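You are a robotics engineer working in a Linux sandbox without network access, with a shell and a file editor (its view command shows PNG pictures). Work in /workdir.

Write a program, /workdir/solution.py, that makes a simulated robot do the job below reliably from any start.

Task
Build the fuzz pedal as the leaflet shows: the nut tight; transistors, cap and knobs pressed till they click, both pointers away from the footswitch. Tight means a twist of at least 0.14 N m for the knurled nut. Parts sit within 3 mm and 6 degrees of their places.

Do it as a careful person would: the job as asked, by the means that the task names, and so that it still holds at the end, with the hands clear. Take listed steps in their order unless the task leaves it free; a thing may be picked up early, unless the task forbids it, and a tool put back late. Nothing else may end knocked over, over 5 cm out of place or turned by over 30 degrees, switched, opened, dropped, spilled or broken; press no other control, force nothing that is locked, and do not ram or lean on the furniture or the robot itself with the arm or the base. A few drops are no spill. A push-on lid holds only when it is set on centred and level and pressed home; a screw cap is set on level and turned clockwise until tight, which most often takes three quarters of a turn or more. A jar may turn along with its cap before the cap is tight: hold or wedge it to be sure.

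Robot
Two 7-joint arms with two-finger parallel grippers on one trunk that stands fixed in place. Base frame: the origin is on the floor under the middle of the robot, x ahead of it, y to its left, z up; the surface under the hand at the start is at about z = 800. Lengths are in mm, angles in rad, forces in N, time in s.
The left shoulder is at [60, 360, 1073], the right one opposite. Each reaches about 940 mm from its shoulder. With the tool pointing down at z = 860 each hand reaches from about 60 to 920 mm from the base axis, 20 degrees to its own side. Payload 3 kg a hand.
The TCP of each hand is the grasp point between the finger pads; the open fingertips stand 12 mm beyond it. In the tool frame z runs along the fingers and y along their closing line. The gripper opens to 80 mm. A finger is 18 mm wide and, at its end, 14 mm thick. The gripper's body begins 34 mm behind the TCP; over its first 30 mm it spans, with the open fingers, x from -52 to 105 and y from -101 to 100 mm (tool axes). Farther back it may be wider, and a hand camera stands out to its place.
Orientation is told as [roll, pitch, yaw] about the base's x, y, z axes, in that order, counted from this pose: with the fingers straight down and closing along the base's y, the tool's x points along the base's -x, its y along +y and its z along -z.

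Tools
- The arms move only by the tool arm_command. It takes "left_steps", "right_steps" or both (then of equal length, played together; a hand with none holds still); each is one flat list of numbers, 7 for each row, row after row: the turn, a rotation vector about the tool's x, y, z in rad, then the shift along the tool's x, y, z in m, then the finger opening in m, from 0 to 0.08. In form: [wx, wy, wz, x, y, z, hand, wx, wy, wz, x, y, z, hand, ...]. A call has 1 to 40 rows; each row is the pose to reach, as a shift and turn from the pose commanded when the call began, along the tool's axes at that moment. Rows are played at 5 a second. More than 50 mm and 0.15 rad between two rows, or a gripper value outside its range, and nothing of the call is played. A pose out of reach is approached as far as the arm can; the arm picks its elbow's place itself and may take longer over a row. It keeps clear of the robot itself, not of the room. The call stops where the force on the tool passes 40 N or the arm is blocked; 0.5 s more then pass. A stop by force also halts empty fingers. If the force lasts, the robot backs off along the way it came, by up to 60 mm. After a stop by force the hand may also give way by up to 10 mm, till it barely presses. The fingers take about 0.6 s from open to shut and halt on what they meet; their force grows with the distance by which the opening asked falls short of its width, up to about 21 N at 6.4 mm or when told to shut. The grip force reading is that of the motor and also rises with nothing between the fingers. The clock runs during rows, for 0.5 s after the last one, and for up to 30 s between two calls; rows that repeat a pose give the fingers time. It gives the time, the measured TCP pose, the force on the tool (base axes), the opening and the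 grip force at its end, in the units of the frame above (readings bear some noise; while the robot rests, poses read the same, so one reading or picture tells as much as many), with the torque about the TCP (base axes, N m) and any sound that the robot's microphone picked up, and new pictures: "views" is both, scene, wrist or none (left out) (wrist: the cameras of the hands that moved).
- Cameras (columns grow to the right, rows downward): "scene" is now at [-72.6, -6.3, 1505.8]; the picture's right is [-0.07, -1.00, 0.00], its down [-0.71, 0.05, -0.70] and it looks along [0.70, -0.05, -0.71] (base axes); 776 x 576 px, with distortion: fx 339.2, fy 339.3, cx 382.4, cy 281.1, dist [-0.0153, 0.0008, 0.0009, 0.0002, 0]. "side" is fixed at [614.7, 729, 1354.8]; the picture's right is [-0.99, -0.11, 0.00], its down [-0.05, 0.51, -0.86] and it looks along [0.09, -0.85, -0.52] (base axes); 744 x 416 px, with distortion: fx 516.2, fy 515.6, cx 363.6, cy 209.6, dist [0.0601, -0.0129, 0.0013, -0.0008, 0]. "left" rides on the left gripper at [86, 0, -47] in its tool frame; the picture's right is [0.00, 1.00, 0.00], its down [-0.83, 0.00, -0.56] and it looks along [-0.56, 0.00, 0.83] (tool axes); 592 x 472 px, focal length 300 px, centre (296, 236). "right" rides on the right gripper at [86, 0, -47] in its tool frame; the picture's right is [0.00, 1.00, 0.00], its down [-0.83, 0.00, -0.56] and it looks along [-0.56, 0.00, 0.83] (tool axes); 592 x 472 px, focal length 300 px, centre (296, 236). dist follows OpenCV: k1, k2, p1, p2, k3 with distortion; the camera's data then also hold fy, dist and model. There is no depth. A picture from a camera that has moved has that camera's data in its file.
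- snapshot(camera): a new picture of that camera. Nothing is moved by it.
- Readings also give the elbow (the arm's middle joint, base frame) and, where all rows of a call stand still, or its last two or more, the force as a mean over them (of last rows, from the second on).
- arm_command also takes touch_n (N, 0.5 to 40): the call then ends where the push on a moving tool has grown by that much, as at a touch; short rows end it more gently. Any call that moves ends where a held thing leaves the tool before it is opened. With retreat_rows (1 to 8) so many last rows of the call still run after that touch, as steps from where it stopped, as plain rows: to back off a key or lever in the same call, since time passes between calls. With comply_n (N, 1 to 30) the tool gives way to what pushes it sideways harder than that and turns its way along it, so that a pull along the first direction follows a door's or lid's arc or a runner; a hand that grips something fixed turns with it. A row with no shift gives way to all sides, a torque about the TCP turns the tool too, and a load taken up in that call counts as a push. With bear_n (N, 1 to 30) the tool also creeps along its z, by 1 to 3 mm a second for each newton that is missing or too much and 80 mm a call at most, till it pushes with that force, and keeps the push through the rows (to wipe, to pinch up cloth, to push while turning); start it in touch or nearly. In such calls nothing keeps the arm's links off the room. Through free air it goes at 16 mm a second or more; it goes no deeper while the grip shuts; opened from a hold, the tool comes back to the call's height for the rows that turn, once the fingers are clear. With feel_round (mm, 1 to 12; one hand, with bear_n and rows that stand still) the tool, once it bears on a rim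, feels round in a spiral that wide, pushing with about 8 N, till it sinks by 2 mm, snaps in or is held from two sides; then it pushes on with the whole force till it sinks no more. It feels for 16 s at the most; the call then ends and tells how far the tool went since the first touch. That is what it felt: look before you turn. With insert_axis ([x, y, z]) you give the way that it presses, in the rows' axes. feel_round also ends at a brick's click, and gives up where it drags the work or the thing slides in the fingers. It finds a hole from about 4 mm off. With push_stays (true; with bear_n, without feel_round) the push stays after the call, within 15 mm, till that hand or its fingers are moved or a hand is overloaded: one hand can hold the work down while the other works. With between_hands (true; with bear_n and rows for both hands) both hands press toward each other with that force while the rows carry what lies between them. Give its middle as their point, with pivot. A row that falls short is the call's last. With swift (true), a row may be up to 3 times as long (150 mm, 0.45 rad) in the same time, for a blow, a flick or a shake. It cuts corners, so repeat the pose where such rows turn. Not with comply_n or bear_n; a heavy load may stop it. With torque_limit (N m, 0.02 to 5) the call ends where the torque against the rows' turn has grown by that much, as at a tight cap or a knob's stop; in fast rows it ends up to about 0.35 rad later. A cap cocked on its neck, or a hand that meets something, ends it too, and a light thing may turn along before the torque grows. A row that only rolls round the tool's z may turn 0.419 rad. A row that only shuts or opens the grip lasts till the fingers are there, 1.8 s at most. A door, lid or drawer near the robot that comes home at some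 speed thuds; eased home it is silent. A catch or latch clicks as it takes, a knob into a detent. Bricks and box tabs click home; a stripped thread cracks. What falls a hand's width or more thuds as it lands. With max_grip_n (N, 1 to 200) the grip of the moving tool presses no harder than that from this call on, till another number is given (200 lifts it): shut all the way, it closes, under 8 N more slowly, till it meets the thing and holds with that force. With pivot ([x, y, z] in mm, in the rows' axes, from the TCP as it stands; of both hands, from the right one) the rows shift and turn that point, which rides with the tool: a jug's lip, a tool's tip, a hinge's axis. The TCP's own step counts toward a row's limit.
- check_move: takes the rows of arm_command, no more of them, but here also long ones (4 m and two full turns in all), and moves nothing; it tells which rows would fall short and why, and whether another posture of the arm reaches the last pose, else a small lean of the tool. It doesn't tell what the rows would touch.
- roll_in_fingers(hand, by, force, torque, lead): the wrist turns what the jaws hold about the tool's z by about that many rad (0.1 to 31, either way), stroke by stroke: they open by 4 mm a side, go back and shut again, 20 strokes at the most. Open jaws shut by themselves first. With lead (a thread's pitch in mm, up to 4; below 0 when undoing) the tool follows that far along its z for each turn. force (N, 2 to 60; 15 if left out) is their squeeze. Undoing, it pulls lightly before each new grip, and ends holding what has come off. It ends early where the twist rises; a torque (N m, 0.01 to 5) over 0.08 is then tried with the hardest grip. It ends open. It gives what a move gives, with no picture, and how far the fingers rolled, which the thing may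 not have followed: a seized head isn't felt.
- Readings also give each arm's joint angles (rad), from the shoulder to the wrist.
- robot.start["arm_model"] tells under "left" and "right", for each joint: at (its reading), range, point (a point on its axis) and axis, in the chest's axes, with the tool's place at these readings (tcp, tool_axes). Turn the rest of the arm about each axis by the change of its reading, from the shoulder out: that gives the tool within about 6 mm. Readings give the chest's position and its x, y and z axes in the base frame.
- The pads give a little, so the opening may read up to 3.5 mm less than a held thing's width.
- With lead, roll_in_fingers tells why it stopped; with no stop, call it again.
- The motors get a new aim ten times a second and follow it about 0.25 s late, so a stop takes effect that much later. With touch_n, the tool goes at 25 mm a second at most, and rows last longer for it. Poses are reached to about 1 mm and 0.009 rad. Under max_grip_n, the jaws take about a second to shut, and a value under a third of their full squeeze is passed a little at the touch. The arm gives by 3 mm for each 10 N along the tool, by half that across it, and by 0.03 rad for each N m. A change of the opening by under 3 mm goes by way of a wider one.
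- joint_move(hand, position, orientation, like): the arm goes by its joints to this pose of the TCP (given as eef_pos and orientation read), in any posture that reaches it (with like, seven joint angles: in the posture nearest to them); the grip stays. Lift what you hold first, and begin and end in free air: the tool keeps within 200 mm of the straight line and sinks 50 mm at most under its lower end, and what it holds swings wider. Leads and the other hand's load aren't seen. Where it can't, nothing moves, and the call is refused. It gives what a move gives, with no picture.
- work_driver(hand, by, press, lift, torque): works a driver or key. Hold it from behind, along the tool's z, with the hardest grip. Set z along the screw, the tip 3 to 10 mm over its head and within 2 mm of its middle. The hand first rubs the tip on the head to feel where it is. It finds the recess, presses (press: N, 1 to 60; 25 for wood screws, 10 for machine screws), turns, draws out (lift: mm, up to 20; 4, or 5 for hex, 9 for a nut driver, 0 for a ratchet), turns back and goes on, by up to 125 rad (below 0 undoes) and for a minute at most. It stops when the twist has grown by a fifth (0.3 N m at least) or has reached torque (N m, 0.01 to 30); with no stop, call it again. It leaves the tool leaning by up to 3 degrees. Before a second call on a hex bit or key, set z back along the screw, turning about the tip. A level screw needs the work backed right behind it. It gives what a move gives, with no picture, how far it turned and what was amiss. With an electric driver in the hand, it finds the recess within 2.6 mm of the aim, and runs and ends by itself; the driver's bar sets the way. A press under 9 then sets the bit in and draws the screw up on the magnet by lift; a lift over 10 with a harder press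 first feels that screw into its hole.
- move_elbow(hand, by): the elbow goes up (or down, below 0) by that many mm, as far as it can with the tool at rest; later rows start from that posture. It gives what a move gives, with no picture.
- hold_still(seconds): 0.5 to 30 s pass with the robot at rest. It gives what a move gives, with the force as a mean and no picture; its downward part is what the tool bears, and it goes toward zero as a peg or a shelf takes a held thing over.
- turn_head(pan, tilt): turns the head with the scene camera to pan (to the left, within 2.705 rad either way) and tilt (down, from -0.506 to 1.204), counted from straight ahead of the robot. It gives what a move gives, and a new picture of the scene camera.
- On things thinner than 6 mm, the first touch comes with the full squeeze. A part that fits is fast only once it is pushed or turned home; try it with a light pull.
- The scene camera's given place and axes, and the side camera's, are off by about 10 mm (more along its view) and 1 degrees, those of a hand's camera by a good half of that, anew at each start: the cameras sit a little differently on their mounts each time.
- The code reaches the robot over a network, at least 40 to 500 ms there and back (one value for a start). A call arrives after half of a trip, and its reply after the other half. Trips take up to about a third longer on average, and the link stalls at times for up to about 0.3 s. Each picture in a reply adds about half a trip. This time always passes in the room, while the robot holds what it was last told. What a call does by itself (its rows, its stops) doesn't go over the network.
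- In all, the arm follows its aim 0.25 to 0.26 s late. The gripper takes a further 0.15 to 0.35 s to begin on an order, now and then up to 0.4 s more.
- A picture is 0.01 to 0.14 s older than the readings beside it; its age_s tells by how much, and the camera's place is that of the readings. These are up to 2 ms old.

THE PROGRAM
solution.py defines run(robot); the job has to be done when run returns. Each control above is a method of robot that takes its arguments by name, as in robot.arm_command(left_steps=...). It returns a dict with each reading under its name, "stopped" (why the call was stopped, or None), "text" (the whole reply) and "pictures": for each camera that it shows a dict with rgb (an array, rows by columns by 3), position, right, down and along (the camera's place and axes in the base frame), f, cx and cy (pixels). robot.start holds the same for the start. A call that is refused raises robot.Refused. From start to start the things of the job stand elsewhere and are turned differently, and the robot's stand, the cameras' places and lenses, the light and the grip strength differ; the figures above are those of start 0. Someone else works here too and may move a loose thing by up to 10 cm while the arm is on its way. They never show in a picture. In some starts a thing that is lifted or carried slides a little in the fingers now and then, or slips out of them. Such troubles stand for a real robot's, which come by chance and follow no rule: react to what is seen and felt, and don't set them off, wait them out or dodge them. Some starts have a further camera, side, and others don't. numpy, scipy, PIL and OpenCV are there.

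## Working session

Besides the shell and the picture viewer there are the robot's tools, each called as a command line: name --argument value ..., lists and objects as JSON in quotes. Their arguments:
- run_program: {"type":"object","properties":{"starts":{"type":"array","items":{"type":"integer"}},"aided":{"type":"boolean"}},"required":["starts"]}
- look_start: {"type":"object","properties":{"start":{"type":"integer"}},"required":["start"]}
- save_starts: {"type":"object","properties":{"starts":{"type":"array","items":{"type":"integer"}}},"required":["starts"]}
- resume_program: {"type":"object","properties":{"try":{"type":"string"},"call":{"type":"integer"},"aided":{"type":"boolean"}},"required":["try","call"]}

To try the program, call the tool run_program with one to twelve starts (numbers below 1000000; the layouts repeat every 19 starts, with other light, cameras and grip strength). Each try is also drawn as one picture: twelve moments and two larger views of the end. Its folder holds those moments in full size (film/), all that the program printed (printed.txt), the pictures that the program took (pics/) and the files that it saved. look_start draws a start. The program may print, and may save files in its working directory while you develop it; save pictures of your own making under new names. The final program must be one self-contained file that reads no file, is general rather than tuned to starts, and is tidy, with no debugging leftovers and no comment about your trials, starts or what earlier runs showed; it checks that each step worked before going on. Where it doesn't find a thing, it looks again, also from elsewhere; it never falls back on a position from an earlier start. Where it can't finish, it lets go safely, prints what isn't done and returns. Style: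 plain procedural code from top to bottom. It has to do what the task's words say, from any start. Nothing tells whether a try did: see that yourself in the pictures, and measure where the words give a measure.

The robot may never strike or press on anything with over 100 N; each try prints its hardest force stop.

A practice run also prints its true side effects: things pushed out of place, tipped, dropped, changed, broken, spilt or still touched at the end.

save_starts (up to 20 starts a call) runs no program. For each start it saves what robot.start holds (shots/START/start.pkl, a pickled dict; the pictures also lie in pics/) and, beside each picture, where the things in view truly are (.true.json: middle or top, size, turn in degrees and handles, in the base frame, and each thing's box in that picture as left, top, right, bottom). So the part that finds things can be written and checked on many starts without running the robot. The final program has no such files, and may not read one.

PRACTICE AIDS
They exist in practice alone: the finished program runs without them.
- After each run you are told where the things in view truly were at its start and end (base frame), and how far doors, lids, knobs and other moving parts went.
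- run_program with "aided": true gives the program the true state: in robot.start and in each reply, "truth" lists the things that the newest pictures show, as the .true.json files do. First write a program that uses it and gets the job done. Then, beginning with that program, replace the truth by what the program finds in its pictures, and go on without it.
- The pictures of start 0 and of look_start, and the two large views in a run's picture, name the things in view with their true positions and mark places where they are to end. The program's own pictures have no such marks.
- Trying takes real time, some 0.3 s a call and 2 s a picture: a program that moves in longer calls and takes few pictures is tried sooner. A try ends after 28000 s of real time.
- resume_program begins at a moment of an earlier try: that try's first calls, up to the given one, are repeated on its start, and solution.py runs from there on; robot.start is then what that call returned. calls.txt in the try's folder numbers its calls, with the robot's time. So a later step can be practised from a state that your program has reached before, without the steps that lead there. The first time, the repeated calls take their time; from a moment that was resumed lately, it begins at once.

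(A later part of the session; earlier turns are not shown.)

run_program --starts '[95,97,99,100,101,102,105,107,109,110,111,113]' --aided true

```text
start 95: the program ran to its end; ended at 93 s after 62 calls; force stops 0; side effects: none; picture: runs/024_start95/film.png
truly, at the start (base frame, mm): fuzz circuit board middle [659.0, -100.0, 840.0], turned -90.0 degrees; nine volt battery middle [777.0, -156.0, 816.0], turned -79.0 degrees; pedal cover middle [615.0, 105.0, 829.0], turned -90.0 degrees; germanium transistor middle [556.0, -246.0, 820.0], turned 81.0 degrees; germanium transistor middle [509.0, 32.0, 808.0], turned 86.0 degrees; knurled nut middle [730.0, 124.0, 805.0], turned 60.0 degrees; footswitch cap middle [491.0, 107.0, 806.0], turned 45.0 degrees; pointer knob middle [729.0, 248.0, 808.0], turned -48.0 degrees; pointer knob middle [753.0, 76.0, 808.0], turned -98.0 degrees; pedal base middle [615.0, 0.0, 846.0], turned -90.0 degrees; pedal work board middle [615.0, 0.0, 810.0], turned -90.0 degrees; fuzz pedal leaflet middle [615.0, -485.0, 933.0], turned -90.0 degrees; jack plug middle [765.0, -95.0, 807.0], turned -74.0 degrees; jack plug middle [776.0, -133.0, 807.0], turned -74.0 degrees; jack plug middle [768.0, -260.0, 807.0], turned -90.0 degrees; hook-up wire middle [760.0, 188.0, 802.0], turned -90.0 degrees
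truly, at the end (base frame, mm): fuzz circuit board middle [659.0, -100.0, 840.0], turned -90.0 degrees; nine volt battery middle [777.0, -156.0, 816.0], turned -79.0 degrees; pedal cover middle [615.0, 105.0, 829.0], turned -90.0 degrees; germanium transistor middle [556.0, -246.0, 820.0], turned 81.0 degrees; germanium transistor middle [509.0, 32.0, 808.0], turned 86.0 degrees; knurled nut middle [730.0, 124.0, 805.0], turned 60.0 degrees; footswitch cap middle [491.0, 107.0, 806.0], turned 45.0 degrees; pointer knob middle [729.0, 248.0, 808.0], turned -48.0 degrees; pointer knob middle [753.0, 76.0, 808.0], turned -98.0 degrees; pedal base middle [615.0, 0.0, 846.0], turned -90.0 degrees; pedal work board middle [615.0, 0.0, 810.0], turned -90.0 degrees; hook-up wire middle [760.0, 188.0, 802.0], turned -90.0 degrees; cable tester out socket middle [822.0, 70.0, 841.0], turned to 0.0 degrees (shut 0.0, open 30.0); cable tester test button middle [812.0, 20.0, 842.0], slid to -0.0 (shut 0.0, open 3.0); pedal circuit board middle [815.0, 190.0, 810.0], turned -90.0 degrees; cable tester middle [830.0, 20.0, 820.0], turned -90.0 degrees
truly, parts that move: cable tester out socket turns from 0 (shut) to 30 (open) degrees: 0 at the start, 0 to 0 on the way, 0 at the end; cable tester test button slides from 0 (shut) to 3 (open) mm: -0 at the start, -0 to -0 on the way, -0 at the end; cable tester in socket turns from 0 (shut) to 30 (open) degrees: 0 at the start, 0 to 0 on the way, 0 at the end
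high 6 70.27949619293213 43.7
right 2 [650. -89. 962.] [0.  0.5 2.9] [-0.26  0.03  0.28 -0.01 -0.13  0.06  0.07]
right 0 [650. -89. 962.] [0.  0.5 2.9] [-0.26  0.03  0.28 -0.01 -0.13  0.06  0.07]
right 2 [ 599. -169.  989.] [-0.   0.1 -0.3] [-0.24  0.02  0.25 -0.   -0.06  0.    0.04]
right 2 [602. -46. 979.] [0.   0.24 0.3 ] [-0.21  0.04  0.25 -0.   -0.12  0.01  0.08]
left 2 [662.  35. 961.] [ 0.   0.5 -2.9] [-0.23  0.04  0.26 -0.02 -0.14  0.07  0.07]
left 2 [652. 176. 962.] [ 0.    0.49 -2.9 ] [-0.29  0.02  0.3  -0.02 -0.12  0.05  0.08]
left 2 [616. 234. 978.] [-0.    0.25  0.3 ] [-0.06  0.    0.07 -0.   -0.02 -0.    0.01]
left 2 [620. 101. 978.] [ 0.    0.25 -0.3 ] [-0.07  0.01  0.08 -0.   -0.03  0.    0.02]
149.35947823524475 93.2

start 97: the program ran to its end; ended at 101 s after 61 calls; force stops 0; side effects: none; picture: runs/024_start97/film.png
truly, at the start (base frame, mm): fuzz circuit board middle [809.0, -150.0, 840.0], turned -90.0 degrees; nine volt battery middle [680.0, -166.0, 820.0], turned -108.0 degrees; pedal cover middle [718.0, 158.0, 829.0], turned -16.0 degrees; germanium transistor middle [942.0, -172.0, 805.0], turned -20.0 degrees; germanium transistor middle [717.0, -107.0, 820.0], turned 179.0 degrees; knurled nut middle [890.0, -56.0, 805.0], turned 175.0 degrees; footswitch cap middle [644.0, -272.0, 806.0], turned 57.0 degrees; pointer knob middle [642.0, -5.0, 808.0], turned -126.0 degrees; pointer knob middle [807.0, 234.0, 808.0], turned 87.0 degrees; pedal base middle [765.0, -50.0, 846.0], turned -90.0 degrees; pedal work board middle [765.0, -50.0, 810.0], turned -90.0 degrees
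truly, at the end (base frame, mm): fuzz circuit board middle [809.0, -150.0, 840.0], turned -90.0 degrees; nine volt battery middle [680.0, -166.0, 820.0], turned -108.0 degrees; pedal cover middle [718.0, 158.0, 829.0], turned -16.0 degrees; germanium transistor middle [942.0, -172.0, 805.0], turned -20.0 degrees; germanium transistor middle [717.0, -107.0, 820.0], turned 179.0 degrees; knurled nut middle [890.0, -56.0, 805.0], turned 175.0 degrees; footswitch cap middle [644.0, -272.0, 806.0], turned 57.0 degrees; pointer knob middle [642.0, -5.0, 808.0], turned -126.0 degrees; pointer knob middle [807.0, 234.0, 808.0], turned 87.0 degrees; pedal base middle [765.0, -50.0, 846.0], turned -90.0 degrees; pedal work board middle [765.0, -50.0, 810.0], turned -90.0 degrees; hook-up wire middle [910.0, 138.0, 802.0], turned -90.0 degrees; cable tester out socket middle [972.0, 20.0, 841.0], turned to 0.0 degrees (shut 0.0, open 30.0); cable tester test button middle [962.0, -30.0, 842.0], slid to -0.0 (shut 0.0, open 3.0); pedal circuit board middle [965.0, 140.0, 810.0], turned -90.0 degrees; cable tester middle [980.0, -30.0, 820.0], turned -90.0 degrees
truly, parts that move: cable tester out socket turns from 0 (shut) to 30 (open) degrees: 0 at the start, 0 to 0 on the way, 0 at the end; cable tester test button slides from 0 (shut) to 3 (open) mm: -0 at the start, -0 to -0 on the way, -0 at the end; cable tester in socket turns from 0 (shut) to 30 (open) degrees: 0 at the start, 0 to 0 on the way, 0 at the end
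high 6 69.70504856109619 46.5
right 2 [ 799. -141.  964.] [-0.   0.5  2.9] [-0.36  0.08  0.47 -0.04 -0.39  0.14  0.19]
right 0 [ 799. -141.  964.] [-0.   0.5  2.9] [-0.36  0.08  0.47 -0.04 -0.39  0.14  0.19]
right 2 [ 748. -219.  990.] [ 0.    0.09 -0.3 ] [-0.14  0.01  0.19 -0.   -0.11  0.    0.06]
right 2 [ 721. -106.  991.] [0.  0.1 0.3] [-0.15  0.02  0.21 -0.   -0.14  0.01  0.07]
left 2 [814. -14. 962.] [-0.   0.5 -2.9] [-0.11  0.02  0.19 -0.01 -0.18  0.05  0.06]
left 2 [804. 126. 963.] [ 0.    0.5  -2.91] [-0.17  0.02  0.22 -0.02 -0.19  0.06  0.1 ]
left 2 [734. 171. 990.] [0.   0.09 0.3 ] [ 0.12 -0.   -0.16 -0.    0.09 -0.   -0.05]
left 2 [739.  61. 989.] [-0.   0.1 -0.3] [ 0.05 -0.   -0.08  0.    0.06 -0.   -0.03]
151.54775309562683 100.2

start 99: the program ran to its end; ended at 110 s after 67 calls; force stops 0; side effects: none; picture: runs/024_start99/film.png
truly, at the start (base frame, mm): fuzz circuit board middle [810.0, -100.0, 840.0], turned -90.0 degrees; nine volt battery middle [881.0, -195.0, 816.0], turned -28.0 degrees; pedal cover middle [765.0, 105.0, 829.0], turned -90.0 degrees; germanium transistor middle [656.0, -50.0, 808.0], turned -18.0 degrees; germanium transistor middle [848.0, -242.0, 820.0], turned 42.0 degrees; knurled nut middle [888.0, -5.0, 805.0], turned -90.0 degrees; footswitch cap middle [749.0, -211.0, 818.0], turned 115.0 degrees; pointer knob middle [890.0, 153.0, 808.0], turned -23.0 degrees; pointer knob middle [642.0, 81.0, 810.0], turned 95.0 degrees; fuzz pedal leaflet middle [765.0, -485.0, 933.0], turned -90.0 degrees; pedal base middle [765.0, 0.0, 846.0], turned -90.0 degrees; pedal work board middle [765.0, 0.0, 810.0], turned -90.0 degrees; hook-up wire middle [910.0, 189.0, 802.0], turned -90.0 degrees
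truly, at the end (base frame, mm): fuzz circuit board middle [810.0, -100.0, 840.0], turned -90.0 degrees; nine volt battery middle [881.0, -195.0, 816.0], turned -28.0 degrees; pedal cover middle [765.0, 105.0, 829.0], turned -90.0 degrees; germanium transistor middle [656.0, -50.0, 808.0], turned -18.0 degrees; germanium transistor middle [848.0, -242.0, 820.0], turned 42.0 degrees; knurled nut middle [888.0, -5.0, 805.0], turned -90.0 degrees; footswitch cap middle [749.0, -211.0, 818.0], turned 115.0 degrees; pointer knob middle [890.0, 153.0, 808.0], turned -23.0 degrees; pointer knob middle [642.0, 81.0, 810.0], turned 95.0 degrees; pedal base middle [765.0, 0.0, 846.0], turned -90.0 degrees; pedal work board middle [765.0, 0.0, 810.0], turned -90.0 degrees; hook-up wire middle [910.0, 189.0, 802.0], turned -90.0 degrees; cable tester out socket middle [972.0, 70.0, 841.0], turned to 0.0 degrees (shut 0.0, open 30.0); cable tester test button middle [962.0, 20.0, 842.0], slid to -0.0 (shut 0.0, open 3.0); pedal circuit board middle [965.0, 190.0, 810.0], turned -90.0 degrees; cable tester middle [980.0, 20.0, 820.0], turned -90.0 degrees
truly, parts that move: cable tester test button slides from 0 (shut) to 3 (open) mm: -0 at the start, -0 to -0 on the way, -0 at the end; cable tester out socket turns from 0 (shut) to 30 (open) degrees: 0 at the start, 0 to 0 on the way, 0 at the end; cable tester in socket turns from 0 (shut) to 30 (open) degrees: 0 at the start, 0 to 0 on the way, 0 at the end
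high 6 66.43370270729065 50.6
right 2 [798. -90. 963.] [0.   0.51 2.91] [-0.38  0.1   0.53 -0.04 -0.44  0.17  0.19]
right 0 [798. -90. 963.] [0.   0.51 2.91] [-0.38  0.1   0.53 -0.04 -0.44  0.17  0.19]
right 2 [ 752. -170.  990.] [-0.   0.1 -0.3] [-0.19  0.03  0.27  0.   -0.18  0.01  0.09]
right 2 [724. -57. 989.] [0.  0.1 0.3] [-0.18  0.04  0.29 -0.   -0.2   0.02  0.09]
left 2 [811.  37. 964.] [ 0.   0.5 -2.9] [-0.16  0.03  0.24 -0.02 -0.21  0.06  0.08]
left 2 [801. 174. 963.] [ 0.01  0.5  -2.89] [-0.26  0.04  0.32 -0.03 -0.27  0.08  0.14]
left 2 [765. 232. 980.] [0.   0.26 0.3 ] [ 0.01 -0.   -0.02  0.    0.01 -0.   -0.01]
left 2 [739. 111. 990.] [-0.   0.1 -0.3] [ 0.    0.   -0.01 -0.    0.    0.   -0.  ]
144.47743821144104 110.0

start 100: the program ran to its end; ended at 92 s after 61 calls; force stops 0; side effects: none; picture: runs/024_start100/film.png
truly, at the start (base frame, mm): fuzz circuit board middle [709.0, -50.0, 840.0], turned -90.0 degrees; nine volt battery middle [835.0, -107.0, 816.0], turned 27.0 degrees; pedal cover middle [569.0, -107.0, 829.0], turned -175.0 degrees; germanium transistor middle [542.0, 164.0, 808.0], turned 89.0 degrees; germanium transistor middle [554.0, 47.0, 808.0], turned -89.0 degrees; knurled nut middle [549.0, 328.0, 805.0], turned 17.0 degrees; footswitch cap middle [684.0, -147.0, 818.0], turned 27.0 degrees; pointer knob middle [783.0, 318.0, 808.0], turned 73.0 degrees; pointer knob middle [726.0, 329.0, 808.0], turned -89.0 degrees; fuzz pedal leaflet middle [665.0, -435.0, 933.0], turned -90.0 degrees; pedal base middle [665.0, 50.0, 846.0], turned -90.0 degrees; hook-up wire middle [810.0, 238.0, 802.0], turned -90.0 degrees; pedal work board middle [665.0, 50.0, 810.0], turned -90.0 degrees; jack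 plug middle [818.0, -250.0, 807.0], turned -90.0 degrees; jack plug middle [818.0, -210.0, 807.0], turned -90.0 degrees; cable tester out socket middle [872.0, 120.0, 842.0], turned to 0.0 degrees (shut 0.0, open 30.0)
truly, at the end (base frame, mm): fuzz circuit board middle [709.0, -50.0, 840.0], turned -90.0 degrees; nine volt battery middle [835.0, -107.0, 816.0], turned 27.0 degrees; pedal cover middle [569.0, -107.0, 829.0], turned -175.0 degrees; germanium transistor middle [542.0, 164.0, 808.0], turned 89.0 degrees; germanium transistor middle [554.0, 47.0, 808.0], turned -89.0 degrees; knurled nut middle [549.0, 328.0, 805.0], turned 17.0 degrees; footswitch cap middle [684.0, -147.0, 818.0], turned 27.0 degrees; pointer knob middle [783.0, 318.0, 808.0], turned 73.0 degrees; pointer knob middle [726.0, 329.0, 808.0], turned -89.0 degrees; pedal base middle [665.0, 50.0, 846.0], turned -90.0 degrees; pedal work board middle [665.0, 50.0, 810.0], turned -90.0 degrees; hook-up wire middle [810.0, 238.0, 802.0], turned -90.0 degrees; cable tester out socket middle [872.0, 120.0, 842.0], turned to 0.0 degrees (shut 0.0, open 30.0); cable tester test button middle [862.0, 70.0, 842.0], slid to -0.0 (shut 0.0, open 3.0); pedal circuit board middle [865.0, 240.0, 810.0], turned -90.0 degrees; cable tester middle [880.0, 70.0, 820.0], turned -90.0 degrees
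truly, parts that move: cable tester out socket turns from 0 (shut) to 30 (open) degrees: 0 at the start, 0 to 0 on the way, 0 at the end; cable tester test button slides from 0 (shut) to 3 (open) mm: -0 at the start, -0 to -0 on the way, -0 at the end; cable tester in socket turns from 0 (shut) to 30 (open) degrees: 0 at the start, 0 to 0 on the way, 0 at the end
high 6 61.586792945861816 42.9
right 2 [699. -40. 964.] [-0.   0.5  2.9] [-0.37  0.08  0.45 -0.03 -0.28  0.14  0.14]
right 0 [699. -40. 964.] [-0.   0.5  2.9] [-0.37  0.08  0.45 -0.03 -0.28  0.14  0.14]
right 2 [ 649. -121.  988.] [-0.    0.09 -0.3 ] [-0.2   0.03  0.23 -0.   -0.1   0.    0.07]
right 2 [654.   3. 978.] [-0.    0.25  0.3 ] [-0.15  0.04  0.24 -0.   -0.16  0.02  0.08]
left 2 [714.  85. 963.] [ 0.    0.5  -2.89] [-0.12  0.01  0.14 -0.01 -0.09  0.03  0.05]
left 2 [703. 226. 960.] [-0.   0.5 -2.9] [-0.19  0.01  0.2  -0.01 -0.12  0.03  0.07]
left 2 [665. 282. 978.] [0.   0.25 0.3 ] [ 0.08 -0.   -0.09 -0.    0.04  0.   -0.02]
left 2 [672. 152. 978.] [-0.    0.25 -0.3 ] [ 0.05 -0.   -0.06 -0.    0.03 -0.   -0.02]
129.66301918029785 92.3

start 101: the program ran to its end; ended at 89 s after 59 calls; force stops 0; side effects: none; picture: runs/024_start101/film.png
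truly, at the start (base frame, mm): fuzz circuit board middle [709.0, -150.0, 840.0], turned -90.0 degrees; nine volt battery middle [631.0, -230.0, 820.0], turned -91.0 degrees; pedal cover middle [665.0, 55.0, 829.0], turned -90.0 degrees; germanium transistor middle [619.0, -103.0, 820.0], turned -170.0 degrees; germanium transistor middle [550.0, -172.0, 808.0], turned -40.0 degrees; knurled nut middle [793.0, 67.0, 805.0], turned -48.0 degrees; footswitch cap middle [572.0, -258.0, 818.0], turned -173.0 degrees; pointer knob middle [795.0, 117.0, 810.0], turned -100.0 degrees; pointer knob middle [778.0, -4.0, 813.0], turned -134.0 degrees; pedal base middle [665.0, -50.0, 846.0], turned -90.0 degrees; pedal work board middle [665.0, -50.0, 810.0], turned -90.0 degrees; cable tester out socket middle [872.0, 20.0, 841.0], turned to 0.0 degrees (shut 0.0, open 30.0); pedal circuit board middle [865.0, 140.0, 810.0], turned -90.0 degrees; cable tester test button middle [862.0, -30.0, 842.0], slid to -0.0 (shut 0.0, open 3.0); soldering iron middle [915.0, 270.0, 848.0], turned -90.0 degrees; cable tester middle [880.0, -30.0, 820.0], turned -90.0 degrees
truly, at the end (base frame, mm): fuzz circuit board middle [709.0, -150.0, 840.0], turned -90.0 degrees; nine volt battery middle [631.0, -230.0, 820.0], turned -91.0 degrees; pedal cover middle [665.0, 55.0, 829.0], turned -90.0 degrees; germanium transistor middle [619.0, -103.0, 820.0], turned -170.0 degrees; germanium transistor middle [550.0, -172.0, 808.0], turned -40.0 degrees; knurled nut middle [793.0, 67.0, 805.0], turned -48.0 degrees; footswitch cap middle [572.0, -258.0, 818.0], turned -173.0 degrees; pointer knob middle [795.0, 117.0, 810.0], turned -100.0 degrees; pointer knob middle [778.0, -4.0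, 813.0], turned -134.0 degrees; pedal base middle [665.0, -50.0, 846.0], turned -90.0 degrees; pedal work board middle [665.0, -50.0, 810.0], turned -90.0 degrees; hook-up wire middle [810.0, 138.0, 802.0], turned -89.0 degrees; cable tester out socket middle [872.0, 20.0, 841.0], turned to 0.0 degrees (shut 0.0, open 30.0); cable tester test button middle [862.0, -30.0, 842.0], slid to -0.0 (shut 0.0, open 3.0); pedal circuit board middle [865.0, 140.0, 810.0], turned -90.0 degrees; cable tester middle [880.0, -30.0, 820.0], turned -90.0 degrees
truly, parts that move: cable tester out socket turns from 0 (shut) to 30 (open) degrees: 0 at the start, 0 to 0 on the way, 0 at the end; cable tester test button slides from 0 (shut) to 3 (open) mm: -0 at the start, -0 to -0 on the way, -0 at the end; cable tester in socket turns from 0 (shut) to 30 (open) degrees: 0 at the start, 0 to 0 on the way, 0 at the end
high 6 67.96977090835571 42.2
right 2 [ 700. -140.  962.] [0.  0.5 2.9] [-0.48  0.08  0.54 -0.03 -0.31  0.14  0.17]
right 0 [ 700. -140.  962.] [0.  0.5 2.9] [-0.48  0.08  0.54 -0.03 -0.31  0.14  0.17]
right 2 [ 649. -219.  990.] [ 0.    0.09 -0.3 ] [-0.35  0.04  0.39 -0.   -0.14  0.01  0.09]
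right 2 [655. -96. 979.] [-0.    0.25  0.3 ] [-0.28  0.06  0.37 -0.01 -0.2   0.02  0.12]
left 2 [712. -15. 962.] [ 0.   0.5 -2.9] [-0.09  0.01  0.11 -0.01 -0.08  0.03  0.04]
left 2 [702. 125. 963.] [ 0.   0.5 -2.9] [-0.13  0.01  0.15 -0.01 -0.08  0.03  0.05]
left 2 [664. 183. 979.] [0.   0.24 0.3 ] [ 0.12 -0.   -0.13 -0.    0.06  0.   -0.04]
left 2 [671.  52. 978.] [-0.    0.25 -0.3 ] [ 0.06 -0.   -0.09 -0.    0.05  0.   -0.03]
142.37107396125793 89.1

start 102: the program ran to its end; ended at 105 s after 60 calls; force stops 0; side effects: none; picture: runs/024_start102/film.png
truly, at the start (base frame, mm): fuzz circuit board middle [660.0, -200.0, 840.0], turned -90.0 degrees; nine volt battery middle [739.0, -306.0, 808.0], turned 71.0 degrees; pedal cover middle [615.0, 5.0, 829.0], turned -90.0 degrees; germanium transistor middle [611.0, 60.0, 820.0], turned 160.0 degrees; germanium transistor middle [580.0, -268.0, 820.0], turned 130.0 degrees; knurled nut middle [506.0, 26.0, 811.0], turned -80.0 degrees; footswitch cap middle [661.0, -346.0, 818.0], turned -9.0 degrees; pointer knob middle [653.0, 134.0, 820.0], turned 166.0 degrees; pointer knob middle [728.0, -5.0, 814.0], turned 130.0 degrees; pedal base middle [615.0, -100.0, 846.0], turned -90.0 degrees; pedal work board middle [615.0, -100.0, 810.0], turned -90.0 degrees; hook-up wire middle [760.0, 88.0, 802.0], turned -90.0 degrees; fuzz pedal leaflet middle [615.0, -585.0, 933.0], turned -90.0 degrees; pedal circuit board middle [815.0, 90.0, 810.0], turned -90.0 degrees; cable tester out socket middle [822.0, -30.0, 841.0], turned to 0.0 degrees (shut 0.0, open 30.0); cable tester test button middle [812.0, -80.0, 842.0], slid to -0.0 (shut 0.0, open 3.0)
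truly, at the end (base frame, mm): fuzz circuit board middle [660.0, -200.0, 840.0], turned -90.0 degrees; nine volt battery middle [739.0, -306.0, 808.0], turned 71.0 degrees; pedal cover middle [615.0, 5.0, 829.0], turned -90.0 degrees; germanium transistor middle [611.0, 60.0, 820.0], turned 160.0 degrees; germanium transistor middle [580.0, -268.0, 820.0], turned 130.0 degrees; knurled nut middle [506.0, 26.0, 811.0], turned -80.0 degrees; footswitch cap middle [661.0, -346.0, 818.0], turned -9.0 degrees; pointer knob middle [653.0, 134.0, 820.0], turned 166.0 degrees; pointer knob middle [728.0, -5.0, 814.0], turned 130.0 degrees; pedal base middle [615.0, -100.0, 846.0], turned -90.0 degrees; pedal work board middle [615.0, -100.0, 810.0], turned -90.0 degrees; hook-up wire middle [760.0, 88.0, 802.0], turned -90.0 degrees; cable tester out socket middle [822.0, -30.0, 841.0], turned to 0.0 degrees (shut 0.0, open 30.0); cable tester test button middle [812.0, -80.0, 842.0], slid to -0.0 (shut 0.0, open 3.0); cable tester middle [830.0, -80.0, 820.0], turned -90.0 degrees; pedal circuit board middle [815.0, 90.0, 810.0], turned -90.0 degrees
truly, parts that move: cable tester out socket turns from 0 (shut) to 30 (open) degrees: 0 at the start, 0 to 0 on the way, 0 at the end; cable tester test button slides from 0 (shut) to 3 (open) mm: -0 at the start, -0 to -0 on the way, -0 at the end; cable tester in socket turns from 0 (shut) to 30 (open) degrees: 0 at the start, 0 to 0 on the way, 0 at the end
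high 6 69.71607995033264 50.5
right 2 [ 650. -192.  962.] [-0.01  0.5   2.9 ] [-0.45  0.04  0.46 -0.02 -0.17  0.07  0.11]
right 0 [ 650. -192.  962.] [-0.01  0.5   2.9 ] [-0.45  0.04  0.46 -0.02 -0.17  0.07  0.11]
right 2 [ 598. -270.  990.] [-0.   0.1 -0.3] [-0.39  0.02  0.4   0.   -0.07 -0.    0.05]
right 2 [ 604. -148.  979.] [0.   0.25 0.3 ] [-0.34  0.05  0.39 -0.   -0.15  0.01  0.1 ]
left 2 [662. -64. 963.] [ 0.   0.5 -2.9] [-0.08  0.01  0.1  -0.01 -0.07  0.03  0.03]
left 2 [654.  76. 961.] [-0.   0.5 -2.9] [-0.12  0.01  0.13 -0.01 -0.06  0.03  0.04]
left 2 [613. 133. 978.] [0.   0.25 0.3 ] [ 0.1  -0.   -0.11 -0.    0.04  0.   -0.03]
left 2 [621.   1. 978.] [-0.    0.25 -0.29] [ 0.05 -0.01 -0.07 -0.    0.04 -0.   -0.02]
140.56127977371216 104.2

start 105: the program ran to its end; ended at 98 s after 60 calls; force stops 0; side effects: none; picture: runs/024_start105/film.png
truly, at the start (base frame, mm): fuzz circuit board middle [759.0, -200.0, 840.0], turned -90.0 degrees; nine volt battery middle [610.0, -282.0, 819.0], turned 170.0 degrees; pedal cover middle [673.0, 80.0, 829.0], turned -83.0 degrees; germanium transistor middle [835.0, -179.0, 808.0], turned -71.0 degrees; germanium transistor middle [730.0, -311.0, 820.0], turned -176.0 degrees; knurled nut middle [850.0, -72.0, 805.0], turned -73.0 degrees; footswitch cap middle [592.0, -177.0, 806.0], turned -160.0 degrees; pointer knob middle [828.0, 39.0, 814.0], turned 44.0 degrees; pointer knob middle [783.0, 157.0, 820.0], turned 53.0 degrees; fuzz pedal leaflet middle [715.0, -585.0, 933.0], turned -90.0 degrees; pedal base middle [715.0, -100.0, 846.0], turned -90.0 degrees; hook-up wire middle [860.0, 88.0, 802.0], turned -90.0 degrees; pedal work board middle [715.0, -100.0, 810.0],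 turned -90.0 degrees; soldering iron middle [965.0, 220.0, 848.0], turned -90.0 degrees; pedal circuit board middle [915.0, 90.0, 810.0], turned -90.0 degrees; cable tester out socket middle [922.0, -30.0, 841.0], turned to 0.0 degrees (shut 0.0, open 30.0)
truly, at the end (base frame, mm): fuzz circuit board middle [759.0, -200.0, 840.0], turned -90.0 degrees; nine volt battery middle [610.0, -282.0, 819.0], turned 170.0 degrees; pedal cover middle [673.0, 80.0, 829.0], turned -83.0 degrees; germanium transistor middle [835.0, -179.0, 808.0], turned -71.0 degrees; germanium transistor middle [730.0, -311.0, 820.0], turned -176.0 degrees; knurled nut middle [850.0, -72.0, 805.0], turned -73.0 degrees; footswitch cap middle [592.0, -177.0, 806.0], turned -160.0 degrees; pointer knob middle [828.0, 39.0, 814.0], turned 44.0 degrees; pointer knob middle [783.0, 157.0, 820.0], turned 53.0 degrees; pedal base middle [715.0, -100.0, 846.0], turned -90.0 degrees; pedal work board middle [715.0, -100.0, 810.0], turned -90.0 degrees; hook-up wire middle [860.0, 88.0, 802.0], turned -90.0 degrees; cable tester out socket middle [922.0, -30.0, 841.0], turned to 0.0 degrees (shut 0.0, open 30.0); cable tester test button middle [912.0, -80.0, 842.0], slid to -0.0 (shut 0.0, open 3.0); pedal circuit board middle [915.0, 90.0, 810.0], turned -90.0 degrees; cable tester middle [930.0, -80.0, 820.0], turned -90.0 degrees
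truly, parts that move: cable tester out socket turns from 0 (shut) to 30 (open) degrees: 0 at the start, 0 to 0 on the way, 0 at the end; cable tester test button slides from 0 (shut) to 3 (open) mm: -0 at the start, -0 to -0 on the way, -0 at the end; cable tester in socket turns from 0 (shut) to 30 (open) degrees: 0 at the start, 0 to 0 on the way, 0 at the end
high 6 62.65892815589905 46.1
right 2 [ 747. -189.  963.] [-0.   0.5  2.9] [-0.49  0.09  0.56 -0.04 -0.39  0.16  0.21]
right 0 [ 747. -189.  963.] [-0.   0.5  2.9] [-0.49  0.09  0.56 -0.04 -0.39  0.16  0.21]
right 2 [ 698. -270.  992.] [ 0.   0.1 -0.3] [-0.29  0.03  0.33 -0.   -0.15  0.01  0.1 ]
right 2 [ 705. -146.  978.] [-0.    0.24  0.3 ] [-0.22  0.05  0.32 -0.01 -0.2   0.02  0.11]
left 2 [762. -66. 963.] [-0.   0.5 -2.9] [-0.07  0.01  0.12 -0.01 -0.1   0.03  0.04]
left 2 [753.  76. 964.] [ 0.   0.5 -2.9] [-0.11  0.01  0.14 -0.01 -0.1   0.04  0.05]
left 2 [713. 133. 978.] [-0.    0.25  0.3 ] [ 0.11 -0.   -0.16 -0.    0.1   0.01 -0.05]
left 2 [689.  10. 991.] [ 0.    0.09 -0.3 ] [ 0.1  -0.01 -0.14 -0.    0.09 -0.   -0.04]
129.685204744339 97.5

start 107: the program ran to its end; ended at 90 s after 59 calls; force stops 0; side effects: none; picture: runs/024_start107/film.png
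truly, at the start (base frame, mm): fuzz circuit board middle [760.0, -150.0, 840.0], turned -90.0 degrees; nine volt battery middle [589.0, -162.0, 813.0], turned -107.0 degrees; pedal cover middle [715.0, 55.0, 829.0], turned -90.0 degrees; germanium transistor middle [846.0, 34.0, 808.0], turned 65.0 degrees; germanium transistor middle [847.0, -268.0, 808.0], turned -2.0 degrees; knurled nut middle [844.0, -106.0, 805.0], turned 109.0 degrees; footswitch cap middle [598.0, -277.0, 806.0], turned 31.0 degrees; pointer knob middle [597.0, 137.0, 808.0], turned -28.0 degrees; pointer knob middle [603.0, -15.0, 808.0], turned -40.0 degrees; hook-up wire middle [860.0, 138.0, 802.0], turned -90.0 degrees; pedal base middle [715.0, -50.0, 846.0], turned -90.0 degrees; pedal work board middle [715.0, -50.0, 810.0], turned -90.0 degrees; fuzz pedal leaflet middle [715.0, -535.0, 933.0], turned -90.0 degrees; soldering iron middle [964.0, 270.0, 848.0], turned -90.0 degrees; pedal circuit board middle [915.0, 140.0, 810.0], turned -90.0 degrees; cable tester out socket middle [922.0, 20.0, 841.0], turned to 0.0 degrees (shut 0.0, open 30.0)
truly, at the end (base frame, mm): fuzz circuit board middle [760.0, -150.0, 840.0], turned -90.0 degrees; nine volt battery middle [589.0, -162.0, 813.0], turned -107.0 degrees; pedal cover middle [715.0, 55.0, 829.0], turned -90.0 degrees; germanium transistor middle [846.0, 34.0, 808.0], turned 65.0 degrees; germanium transistor middle [847.0, -268.0, 808.0], turned -2.0 degrees; knurled nut middle [844.0, -106.0, 805.0], turned 109.0 degrees; footswitch cap middle [598.0, -277.0, 806.0], turned 31.0 degrees; pointer knob middle [597.0, 137.0, 808.0], turned -28.0 degrees; pointer knob middle [603.0, -15.0, 808.0], turned -40.0 degrees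; pedal base middle [715.0, -50.0, 846.0], turned -90.0 degrees; pedal work board middle [715.0, -50.0, 810.0], turned -90.0 degrees; hook-up wire middle [860.0, 138.0, 802.0], turned -90.0 degrees; cable tester out socket middle [922.0, 20.0, 841.0], turned to 0.0 degrees (shut 0.0, open 30.0); cable tester test button middle [912.0, -30.0, 842.0], slid to -0.0 (shut 0.0, open 3.0); pedal circuit board middle [915.0, 140.0, 810.0], turned -90.0 degrees; cable tester middle [930.0, -30.0, 820.0], turned -90.0 degrees
truly, parts that move: cable tester out socket turns from 0 (shut) to 30 (open) degrees: 0 at the start, 0 to 0 on the way, 0 at the end; cable tester test button slides from 0 (shut) to 3 (open) mm: -0 at the start, -0 to -0 on the way, -0 at the end; cable tester in socket turns from 0 (shut) to 30 (open) degrees: 0 at the start, 0 to 0 on the way, 0 at the end
high 6 64.07338118553162 42.3
right 2 [ 748. -141.  964.] [-0.   0.5  2.9] [-0.47  0.1   0.55 -0.04 -0.38  0.17  0.2 ]
right 0 [ 748. -141.  964.] [-0.   0.5  2.9] [-0.47  0.1   0.55 -0.04 -0.38  0.17  0.2 ]
right 2 [ 700. -220.  988.] [-0.01  0.1  -0.3 ] [-0.26  0.03  0.31 -0.   -0.15  0.01  0.09]
right 2 [704. -98. 977.] [-0.    0.25  0.3 ] [-0.2   0.05  0.31 -0.   -0.2   0.02  0.1 ]
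left 2 [762. -13. 964.] [ 0.    0.49 -2.9 ] [-0.12  0.02  0.16 -0.01 -0.14  0.05  0.06]
left 2 [752. 125. 963.] [ 0.    0.49 -2.9 ] [-0.18  0.02  0.21 -0.02 -0.15  0.05  0.08]
left 2 [714. 183. 979.] [0.   0.25 0.3 ] [ 0.09 -0.   -0.12 -0.    0.07  0.   -0.04]
left 2 [689.  60. 991.] [-0.    0.09 -0.3 ] [ 0.07 -0.01 -0.1  -0.    0.06 -0.   -0.03]
138.4702250957489 89.9

start 109: the program ran to its end; ended at 104 s after 73 calls; force stops 0; side effects: none; picture: runs/024_start109/film.png
truly, at the start (base frame, mm): fuzz circuit board middle [760.0, -50.0, 840.0], turned -90.0 degrees; nine volt battery middle [896.0, -50.0, 808.0], turned 81.0 degrees; pedal cover middle [715.0, 155.0, 829.0], turned -90.0 degrees; germanium transistor middle [877.0, -175.0, 806.0], turned 135.0 degrees; germanium transistor middle [591.0, 112.0, 808.0], turned -84.0 degrees; knurled nut middle [763.0, 255.0, 817.0], turned 46.0 degrees; footswitch cap middle [601.0, -116.0, 806.0], turned -40.0 degrees; pointer knob middle [721.0, 333.0, 808.0], turned -56.0 degrees; pointer knob middle [592.0, -29.0, 810.0], turned -72.0 degrees; fuzz pedal leaflet middle [715.0, -435.0, 933.0], turned -90.0 degrees; pedal base middle [715.0, 50.0, 846.0], turned -90.0 degrees; pedal work board middle [715.0, 50.0, 810.0], turned -90.0 degrees
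truly, at the end (base frame, mm): fuzz circuit board middle [760.0, -50.0, 840.0], turned -90.0 degrees; nine volt battery middle [896.0, -50.0, 808.0], turned 81.0 degrees; pedal cover middle [715.0, 155.0, 829.0], turned -90.0 degrees; germanium transistor middle [877.0, -175.0, 806.0], turned 135.0 degrees; germanium transistor middle [591.0, 112.0, 808.0], turned -84.0 degrees; knurled nut middle [763.0, 255.0, 817.0], turned 46.0 degrees; footswitch cap middle [601.0, -116.0, 806.0], turned -40.0 degrees; pointer knob middle [721.0, 333.0, 808.0], turned -56.0 degrees; pointer knob middle [592.0, -29.0, 810.0], turned -72.0 degrees; pedal base middle [715.0, 50.0, 846.0], turned -90.0 degrees; pedal work board middle [715.0, 50.0, 810.0], turned -90.0 degrees; hook-up wire middle [860.0, 238.0, 802.0], turned -90.0 degrees; cable tester out socket middle [922.0, 120.0, 841.0], turned to 0.0 degrees (shut 0.0, open 30.0); cable tester test button middle [912.0, 70.0, 842.0], slid to -0.0 (shut 0.0, open 3.0); pedal circuit board middle [915.0, 240.0, 810.0], turned -90.0 degrees; cable tester middle [930.0, 70.0, 820.0], turned -90.0 degrees
truly, parts that move: cable tester test button slides from 0 (shut) to 3 (open) mm: -0 at the start, -0 to -0 on the way, -0 at the end; cable tester out socket turns from 0 (shut) to 30 (open) degrees: 0 at the start, 0 to 0 on the way, 0 at the end; cable tester in socket turns from 0 (shut) to 30 (open) degrees: 0 at the start, 0 to 0 on the way, 0 at the end
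high 6 66.94778203964233 48.4
right 2 [750. -41. 962.] [-0.   0.5  2.9] [-0.36  0.09  0.47 -0.04 -0.36  0.16  0.16]
right 0 [750. -41. 962.] [-0.   0.5  2.9] [-0.36  0.09  0.47 -0.04 -0.36  0.16  0.16]
right 2 [ 698. -118.  989.] [-0.   0.1 -0.3] [-0.15  0.02  0.19 -0.   -0.1   0.01  0.06]
right 2 [672.  -8. 989.] [-0.   0.1  0.3] [-0.18  0.04  0.25 -0.01 -0.16  0.02  0.08]
left 2 [764.  86. 962.] [ 0.   0.5 -2.9] [-0.16  0.02  0.2  -0.01 -0.15  0.05  0.08]
left 2 [754. 225. 961.] [ 0.    0.49 -2.9 ] [-0.25  0.02  0.27 -0.02 -0.21  0.06  0.13]
left 2 [714. 284. 979.] [-0.    0.25  0.3 ] [ 0.06  0.   -0.08 -0.    0.04  0.   -0.02]
left 2 [720. 152. 978.] [-0.01  0.25 -0.3 ] [ 0.03 -0.   -0.04  0.    0.03 -0.   -0.01]
143.2392795085907 103.6

start 110: the program ran to its end; ended at 95 s after 59 calls; force stops 0; side effects: none; picture: runs/024_start110/film.png
truly, at the start (base frame, mm): fuzz circuit board middle [759.0, -50.0, 840.0], turned -90.0 degrees; nine volt battery middle [919.0, -82.0, 816.0], turned 68.0 degrees; pedal cover middle [814.0, 205.0, 829.0], turned -7.0 degrees; germanium transistor middle [682.0, -181.0, 820.0], turned 168.0 degrees; germanium transistor middle [730.0, -182.0, 820.0], turned 125.0 degrees; knurled nut middle [706.0, 234.0, 817.0], turned -171.0 degrees; footswitch cap middle [605.0, 48.0, 812.0], turned 122.0 degrees; pointer knob middle [720.0, 281.0, 820.0], turned -1.0 degrees; pointer knob middle [830.0, 14.0, 810.0], turned 99.0 degrees; fuzz pedal leaflet middle [715.0, -435.0, 933.0], turned -90.0 degrees; jack plug middle [868.0, -210.0, 807.0], turned -90.0 degrees; jack plug middle [868.0, -250.0, 807.0], turned -90.0 degrees; pedal base middle [715.0, 50.0, 846.0], turned -90.0 degrees; pedal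 work board middle [715.0, 50.0, 810.0], turned -90.0 degrees
truly, at the end (base frame, mm): fuzz circuit board middle [759.0, -50.0, 840.0], turned -90.0 degrees; nine volt battery middle [919.0, -82.0, 816.0], turned 68.0 degrees; pedal cover middle [814.0, 205.0, 829.0], turned -7.0 degrees; germanium transistor middle [682.0, -181.0, 820.0], turned 168.0 degrees; germanium transistor middle [730.0, -182.0, 820.0], turned 125.0 degrees; knurled nut middle [706.0, 234.0, 817.0], turned -171.0 degrees; footswitch cap middle [605.0, 48.0, 812.0], turned 122.0 degrees; pointer knob middle [720.0, 281.0, 820.0], turned -1.0 degrees; pointer knob middle [830.0, 14.0, 810.0], turned 99.0 degrees; pedal base middle [715.0, 50.0, 846.0], turned -90.0 degrees; pedal work board middle [715.0, 50.0, 810.0], turned -90.0 degrees; cable tester out socket middle [922.0, 120.0, 841.0], turned to 0.0 degrees (shut 0.0, open 30.0); cable tester test button middle [912.0, 70.0, 842.0], slid to -0.0 (shut 0.0, open 3.0); cable tester middle [930.0, 70.0, 820.0], turned -90.0 degrees; pedal circuit board middle [915.0, 240.0, 810.0], turned -90.0 degrees; cable tester in socket middle [922.0, 20.0, 841.0], turned to 0.0 degrees (shut 0.0, open 30.0)
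truly, parts that move: cable tester test button slides from 0 (shut) to 3 (open) mm: -0 at the start, -0 to -0 on the way, -0 at the end; cable tester out socket turns from 0 (shut) to 30 (open) degrees: 0 at the start, 0 to 0 on the way, 0 at the end; cable tester in socket turns from 0 (shut) to 30 (open) degrees: 0 at the start, 0 to 0 on the way, 0 at the end
high 6 67.44121384620667 44.6
right 2 [750. -40. 963.] [-0.   0.5  2.9] [-0.32  0.07  0.41 -0.03 -0.31  0.13  0.14]
right 0 [750. -40. 963.] [-0.   0.5  2.9] [-0.32  0.07  0.41 -0.03 -0.31  0.13  0.14]
right 2 [ 700. -118.  990.] [ 0.   0.1 -0.3] [-0.13  0.02  0.16  0.   -0.09  0.    0.05]
right 2 [672.  -7. 991.] [0.  0.1 0.3] [-0.13  0.03  0.19 -0.   -0.12  0.01  0.06]
left 2 [761.  86. 962.] [ 0.   0.5 -2.9] [-0.19  0.03  0.23 -0.02 -0.17  0.06  0.09]
left 2 [754. 225. 963.] [ 0.   0.5 -2.9] [-0.27  0.02  0.29 -0.02 -0.22  0.07  0.13]
left 2 [714. 283. 979.] [-0.    0.25  0.3 ] [ 0.04 -0.   -0.06  0.    0.03  0.   -0.02]
left 2 [721. 151. 977.] [-0.    0.24 -0.3 ] [ 0.02 -0.   -0.02 -0.    0.02  0.   -0.01]
142.10205698013306 94.3

start 111: the program ran to its end; ended at 95 s after 58 calls; force stops 0; side effects: none; picture: runs/024_start111/film.png
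truly, at the start (base frame, mm): fuzz circuit board middle [759.0, -150.0, 840.0], turned -90.0 degrees; nine volt battery middle [657.0, -284.0, 820.0], turned 136.0 degrees; pedal cover middle [755.0, 59.0, 829.0], turned 93.0 degrees; germanium transistor middle [825.0, -271.0, 808.0], turned -30.0 degrees; germanium transistor middle [762.0, 6.0, 820.0], turned -50.0 degrees; knurled nut middle [798.0, 266.0, 805.0], turned -144.0 degrees; footswitch cap middle [593.0, -11.0, 806.0], turned 90.0 degrees; pointer knob middle [645.0, 184.0, 820.0], turned 37.0 degrees; pointer knob middle [780.0, 132.0, 820.0], turned 120.0 degrees; pedal base middle [715.0, -50.0, 846.0], turned -90.0 degrees; pedal work board middle [715.0, -50.0, 810.0], turned -90.0 degrees; fuzz pedal leaflet middle [715.0, -535.0, 933.0], turned -90.0 degrees; jack plug middle [868.0, -215.0, 807.0], turned -90.0 degrees; jack plug middle [868.0, -175.0, 807.0], turned -90.0 degrees; jack plug middle [868.0, -310.0, 807.0], turned -90.0 degrees; hook-up wire middle [860.0, 138.0, 802.0], turned -90.0 degrees
truly, at the end (base frame, mm): fuzz circuit board middle [759.0, -150.0, 840.0], turned -90.0 degrees; nine volt battery middle [657.0, -284.0, 820.0], turned 136.0 degrees; pedal cover middle [755.0, 59.0, 829.0], turned 93.0 degrees; germanium transistor middle [825.0, -271.0, 808.0], turned -30.0 degrees; germanium transistor middle [762.0, 6.0, 820.0], turned -50.0 degrees; knurled nut middle [798.0, 266.0, 805.0], turned -144.0 degrees; footswitch cap middle [593.0, -11.0, 806.0], turned 90.0 degrees; pointer knob middle [645.0, 184.0, 820.0], turned 37.0 degrees; pointer knob middle [780.0, 132.0, 820.0], turned 120.0 degrees; pedal base middle [715.0, -50.0, 846.0], turned -90.0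 degrees; pedal work board middle [715.0, -50.0, 810.0], turned -90.0 degrees; hook-up wire middle [860.0, 138.0, 802.0], turned -90.0 degrees; cable tester out socket middle [922.0, 20.0, 841.0], turned to 0.0 degrees (shut 0.0, open 30.0); cable tester test button middle [912.0, -30.0, 842.0], slid to -0.0 (shut 0.0, open 3.0); pedal circuit board middle [915.0, 140.0, 810.0], turned -90.0 degrees; cable tester middle [930.0, -30.0, 820.0], turned -90.0 degrees
truly, parts that move: cable tester out socket turns from 0 (shut) to 30 (open) degrees: 0 at the start, 0 to 0 on the way, 0 at the end; cable tester test button slides from 0 (shut) to 3 (open) mm: -0 at the start, -0 to -0 on the way, -0 at the end; cable tester in socket turns from 0 (shut) to 30 (open) degrees: 0 at the start, 0 to 0 on the way, 0 at the end
high 6 66.83724427223206 45.2
right 2 [ 749. -140.  963.] [0.  0.5 2.9] [-0.4   0.07  0.47 -0.03 -0.33  0.14  0.17]
right 0 [ 749. -140.  963.] [0.  0.5 2.9] [-0.4   0.07  0.47 -0.03 -0.33  0.14  0.17]
right 2 [ 698. -219.  990.] [-0.   0.1 -0.3] [-0.22  0.02  0.25  0.   -0.12  0.    0.07]
right 2 [704. -98. 979.] [-0.    0.25  0.3 ] [-0.17  0.03  0.26 -0.   -0.17  0.02  0.08]
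left 2 [763. -14. 964.] [ 0.   0.5 -2.9] [-0.13  0.02  0.19 -0.01 -0.16  0.05  0.07]
left 2 [753. 126. 962.] [ 0.    0.49 -2.9 ] [-0.2   0.02  0.23 -0.02 -0.17  0.06  0.09]
left 2 [714. 183. 978.] [-0.    0.24  0.3 ] [ 0.07 -0.   -0.1  -0.    0.05  0.   -0.03]
left 2 [688.  60. 989.] [-0.   0.1 -0.3] [ 0.06 -0.   -0.07 -0.    0.04 -0.   -0.02]
138.33331036567688 94.4

start 113: the program ran to its end; ended at 97 s after 63 calls; force stops 0; side effects: none; picture: runs/024_start113/film.png
truly, at the start (base frame, mm): fuzz circuit board middle [809.0, -100.0, 840.0], turned -90.0 degrees; nine volt battery middle [725.0, 110.0, 820.0], turned 75.0 degrees; pedal cover middle [811.0, 149.0, 829.0], turned 178.0 degrees; germanium transistor middle [761.0, -57.0, 820.0], turned -100.0 degrees; germanium transistor middle [769.0, -250.0, 820.0], turned -179.0 degrees; knurled nut middle [897.0, 233.0, 805.0], turned -30.0 degrees; footswitch cap middle [888.0, -4.0, 806.0], turned -105.0 degrees; pointer knob middle [712.0, 190.0, 820.0], turned 55.0 degrees; pointer knob middle [653.0, 54.0, 814.0], turned -178.0 degrees; pedal base middle [765.0, 0.0, 846.0], turned -90.0 degrees; fuzz pedal leaflet middle [765.0, -485.0, 933.0], turned -90.0 degrees; pedal work board middle [765.0, 0.0, 810.0], turned -90.0 degrees
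truly, at the end (base frame, mm): fuzz circuit board middle [809.0, -100.0, 840.0], turned -90.0 degrees; nine volt battery middle [725.0, 110.0, 820.0], turned 75.0 degrees; pedal cover middle [811.0, 149.0, 829.0], turned 178.0 degrees; germanium transistor middle [761.0, -57.0, 820.0], turned -100.0 degrees; germanium transistor middle [769.0, -250.0, 820.0], turned -179.0 degrees; knurled nut middle [897.0, 233.0, 805.0], turned -30.0 degrees; footswitch cap middle [888.0, -4.0, 806.0], turned -105.0 degrees; pointer knob middle [712.0, 190.0, 820.0], turned 55.0 degrees; pointer knob middle [653.0, 54.0, 814.0], turned -178.0 degrees; pedal base middle [765.0, 0.0, 846.0], turned -90.0 degrees; pedal work board middle [765.0, 0.0, 810.0], turned -90.0 degrees; hook-up wire middle [910.0, 188.0, 802.0], turned -90.0 degrees; cable tester out socket middle [972.0, 70.0, 841.0], turned to 0.0 degrees (shut 0.0, open 30.0); cable tester test button middle [962.0, 20.0, 842.0], slid to -0.0 (shut 0.0, open 3.0); pedal circuit board middle [965.0, 190.0, 810.0], turned -90.0 degrees; cable tester middle [980.0, 20.0, 820.0], turned -90.0 degrees
truly, parts that move: cable tester test button slides from 0 (shut) to 3 (open) mm: -0 at the start, -0 to -0 on the way, -0 at the end; cable tester out socket turns from 0 (shut) to 30 (open) degrees: 0 at the start, 0 to 0 on the way, 0 at the end; cable tester in socket turns from 0 (shut) to 30 (open) degrees: 0 at the start, 0 to 0 on the way, 0 at the end
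high 6 67.33438110351562 45.5
right 2 [801. -90. 962.] [0.  0.5 2.9] [-0.36  0.09  0.5  -0.04 -0.42  0.16  0.18]
right 0 [801. -90. 962.] [0.  0.5 2.9] [-0.36  0.09  0.5  -0.04 -0.42  0.16  0.18]
right 2 [ 749. -169.  990.] [ 0.   0.1 -0.3] [-0.15  0.02  0.21 -0.   -0.14  0.01  0.07]
right 2 [722. -56. 990.] [-0.   0.1  0.3] [-0.15  0.03  0.23 -0.01 -0.16  0.02  0.08]
left 2 [812.  36. 963.] [-0.   0.5 -2.9] [-0.15  0.03  0.22 -0.02 -0.2   0.06  0.08]
left 2 [804. 176. 964.] [ 0.   0.5 -2.9] [-0.22  0.03  0.27 -0.02 -0.24  0.07  0.13]
left 2 [764. 233. 979.] [-0.    0.25  0.3 ] [ 0.04  0.   -0.06 -0.    0.04  0.   -0.02]
left 2 [740. 110. 990.] [-0.   0.1 -0.3] [ 0.03 -0.   -0.05 -0.    0.03 -0.   -0.01]
142.12853264808655 97.1
```

```bash
cd /workdir; ls runs | tail -12 | tr '\n' ' '; for d in runs/0{24..35}_*; do tail -1 $d/printed.txt; done
```

```text
024_start100 024_start101 024_start102 024_start105 024_start107 024_start109 024_start110 024_start111 024_start113 024_start95 024_start97 024_start99 129.66301918029785 92.3
142.37107396125793 89.1
140.56127977371216 104.2
129.685204744339 97.5
138.4702250957489 89.9
143.2392795085907 103.6
142.10205698013306 94.3
138.33331036567688 94.4
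142.12853264808655 97.1
149.35947823524475 93.2
151.54775309562683 100.2
144.47743821144104 110.0tail: cannot open 'runs/025_*/printed.txt' for reading: No such file or directory
tail: cannot open 'runs/026_*/printed.txt' for reading: No such file or directory
tail: cannot open 'runs/027_*/printed.txt' for reading: No such file or directory
tail: cannot open 'runs/028_*/printed.txt' for reading: No such file or directory
tail: cannot open 'runs/029_*/printed.txt' for reading: No such file or directory
tail: cannot open 'runs/030_*/printed.txt' for reading: No such file or directory
tail: cannot open 'runs/031_*/printed.txt' for reading: No such file or directory
tail: cannot open 'runs/032_*/printed.txt' for reading: No such file or directory
tail: cannot open 'runs/033_*/printed.txt' for reading: No such file or directory
tail: cannot open 'runs/034_*/printed.txt' for reading: No such file or directory
tail: cannot open 'runs/035_*/printed.txt' for reading: No such file or directory
```

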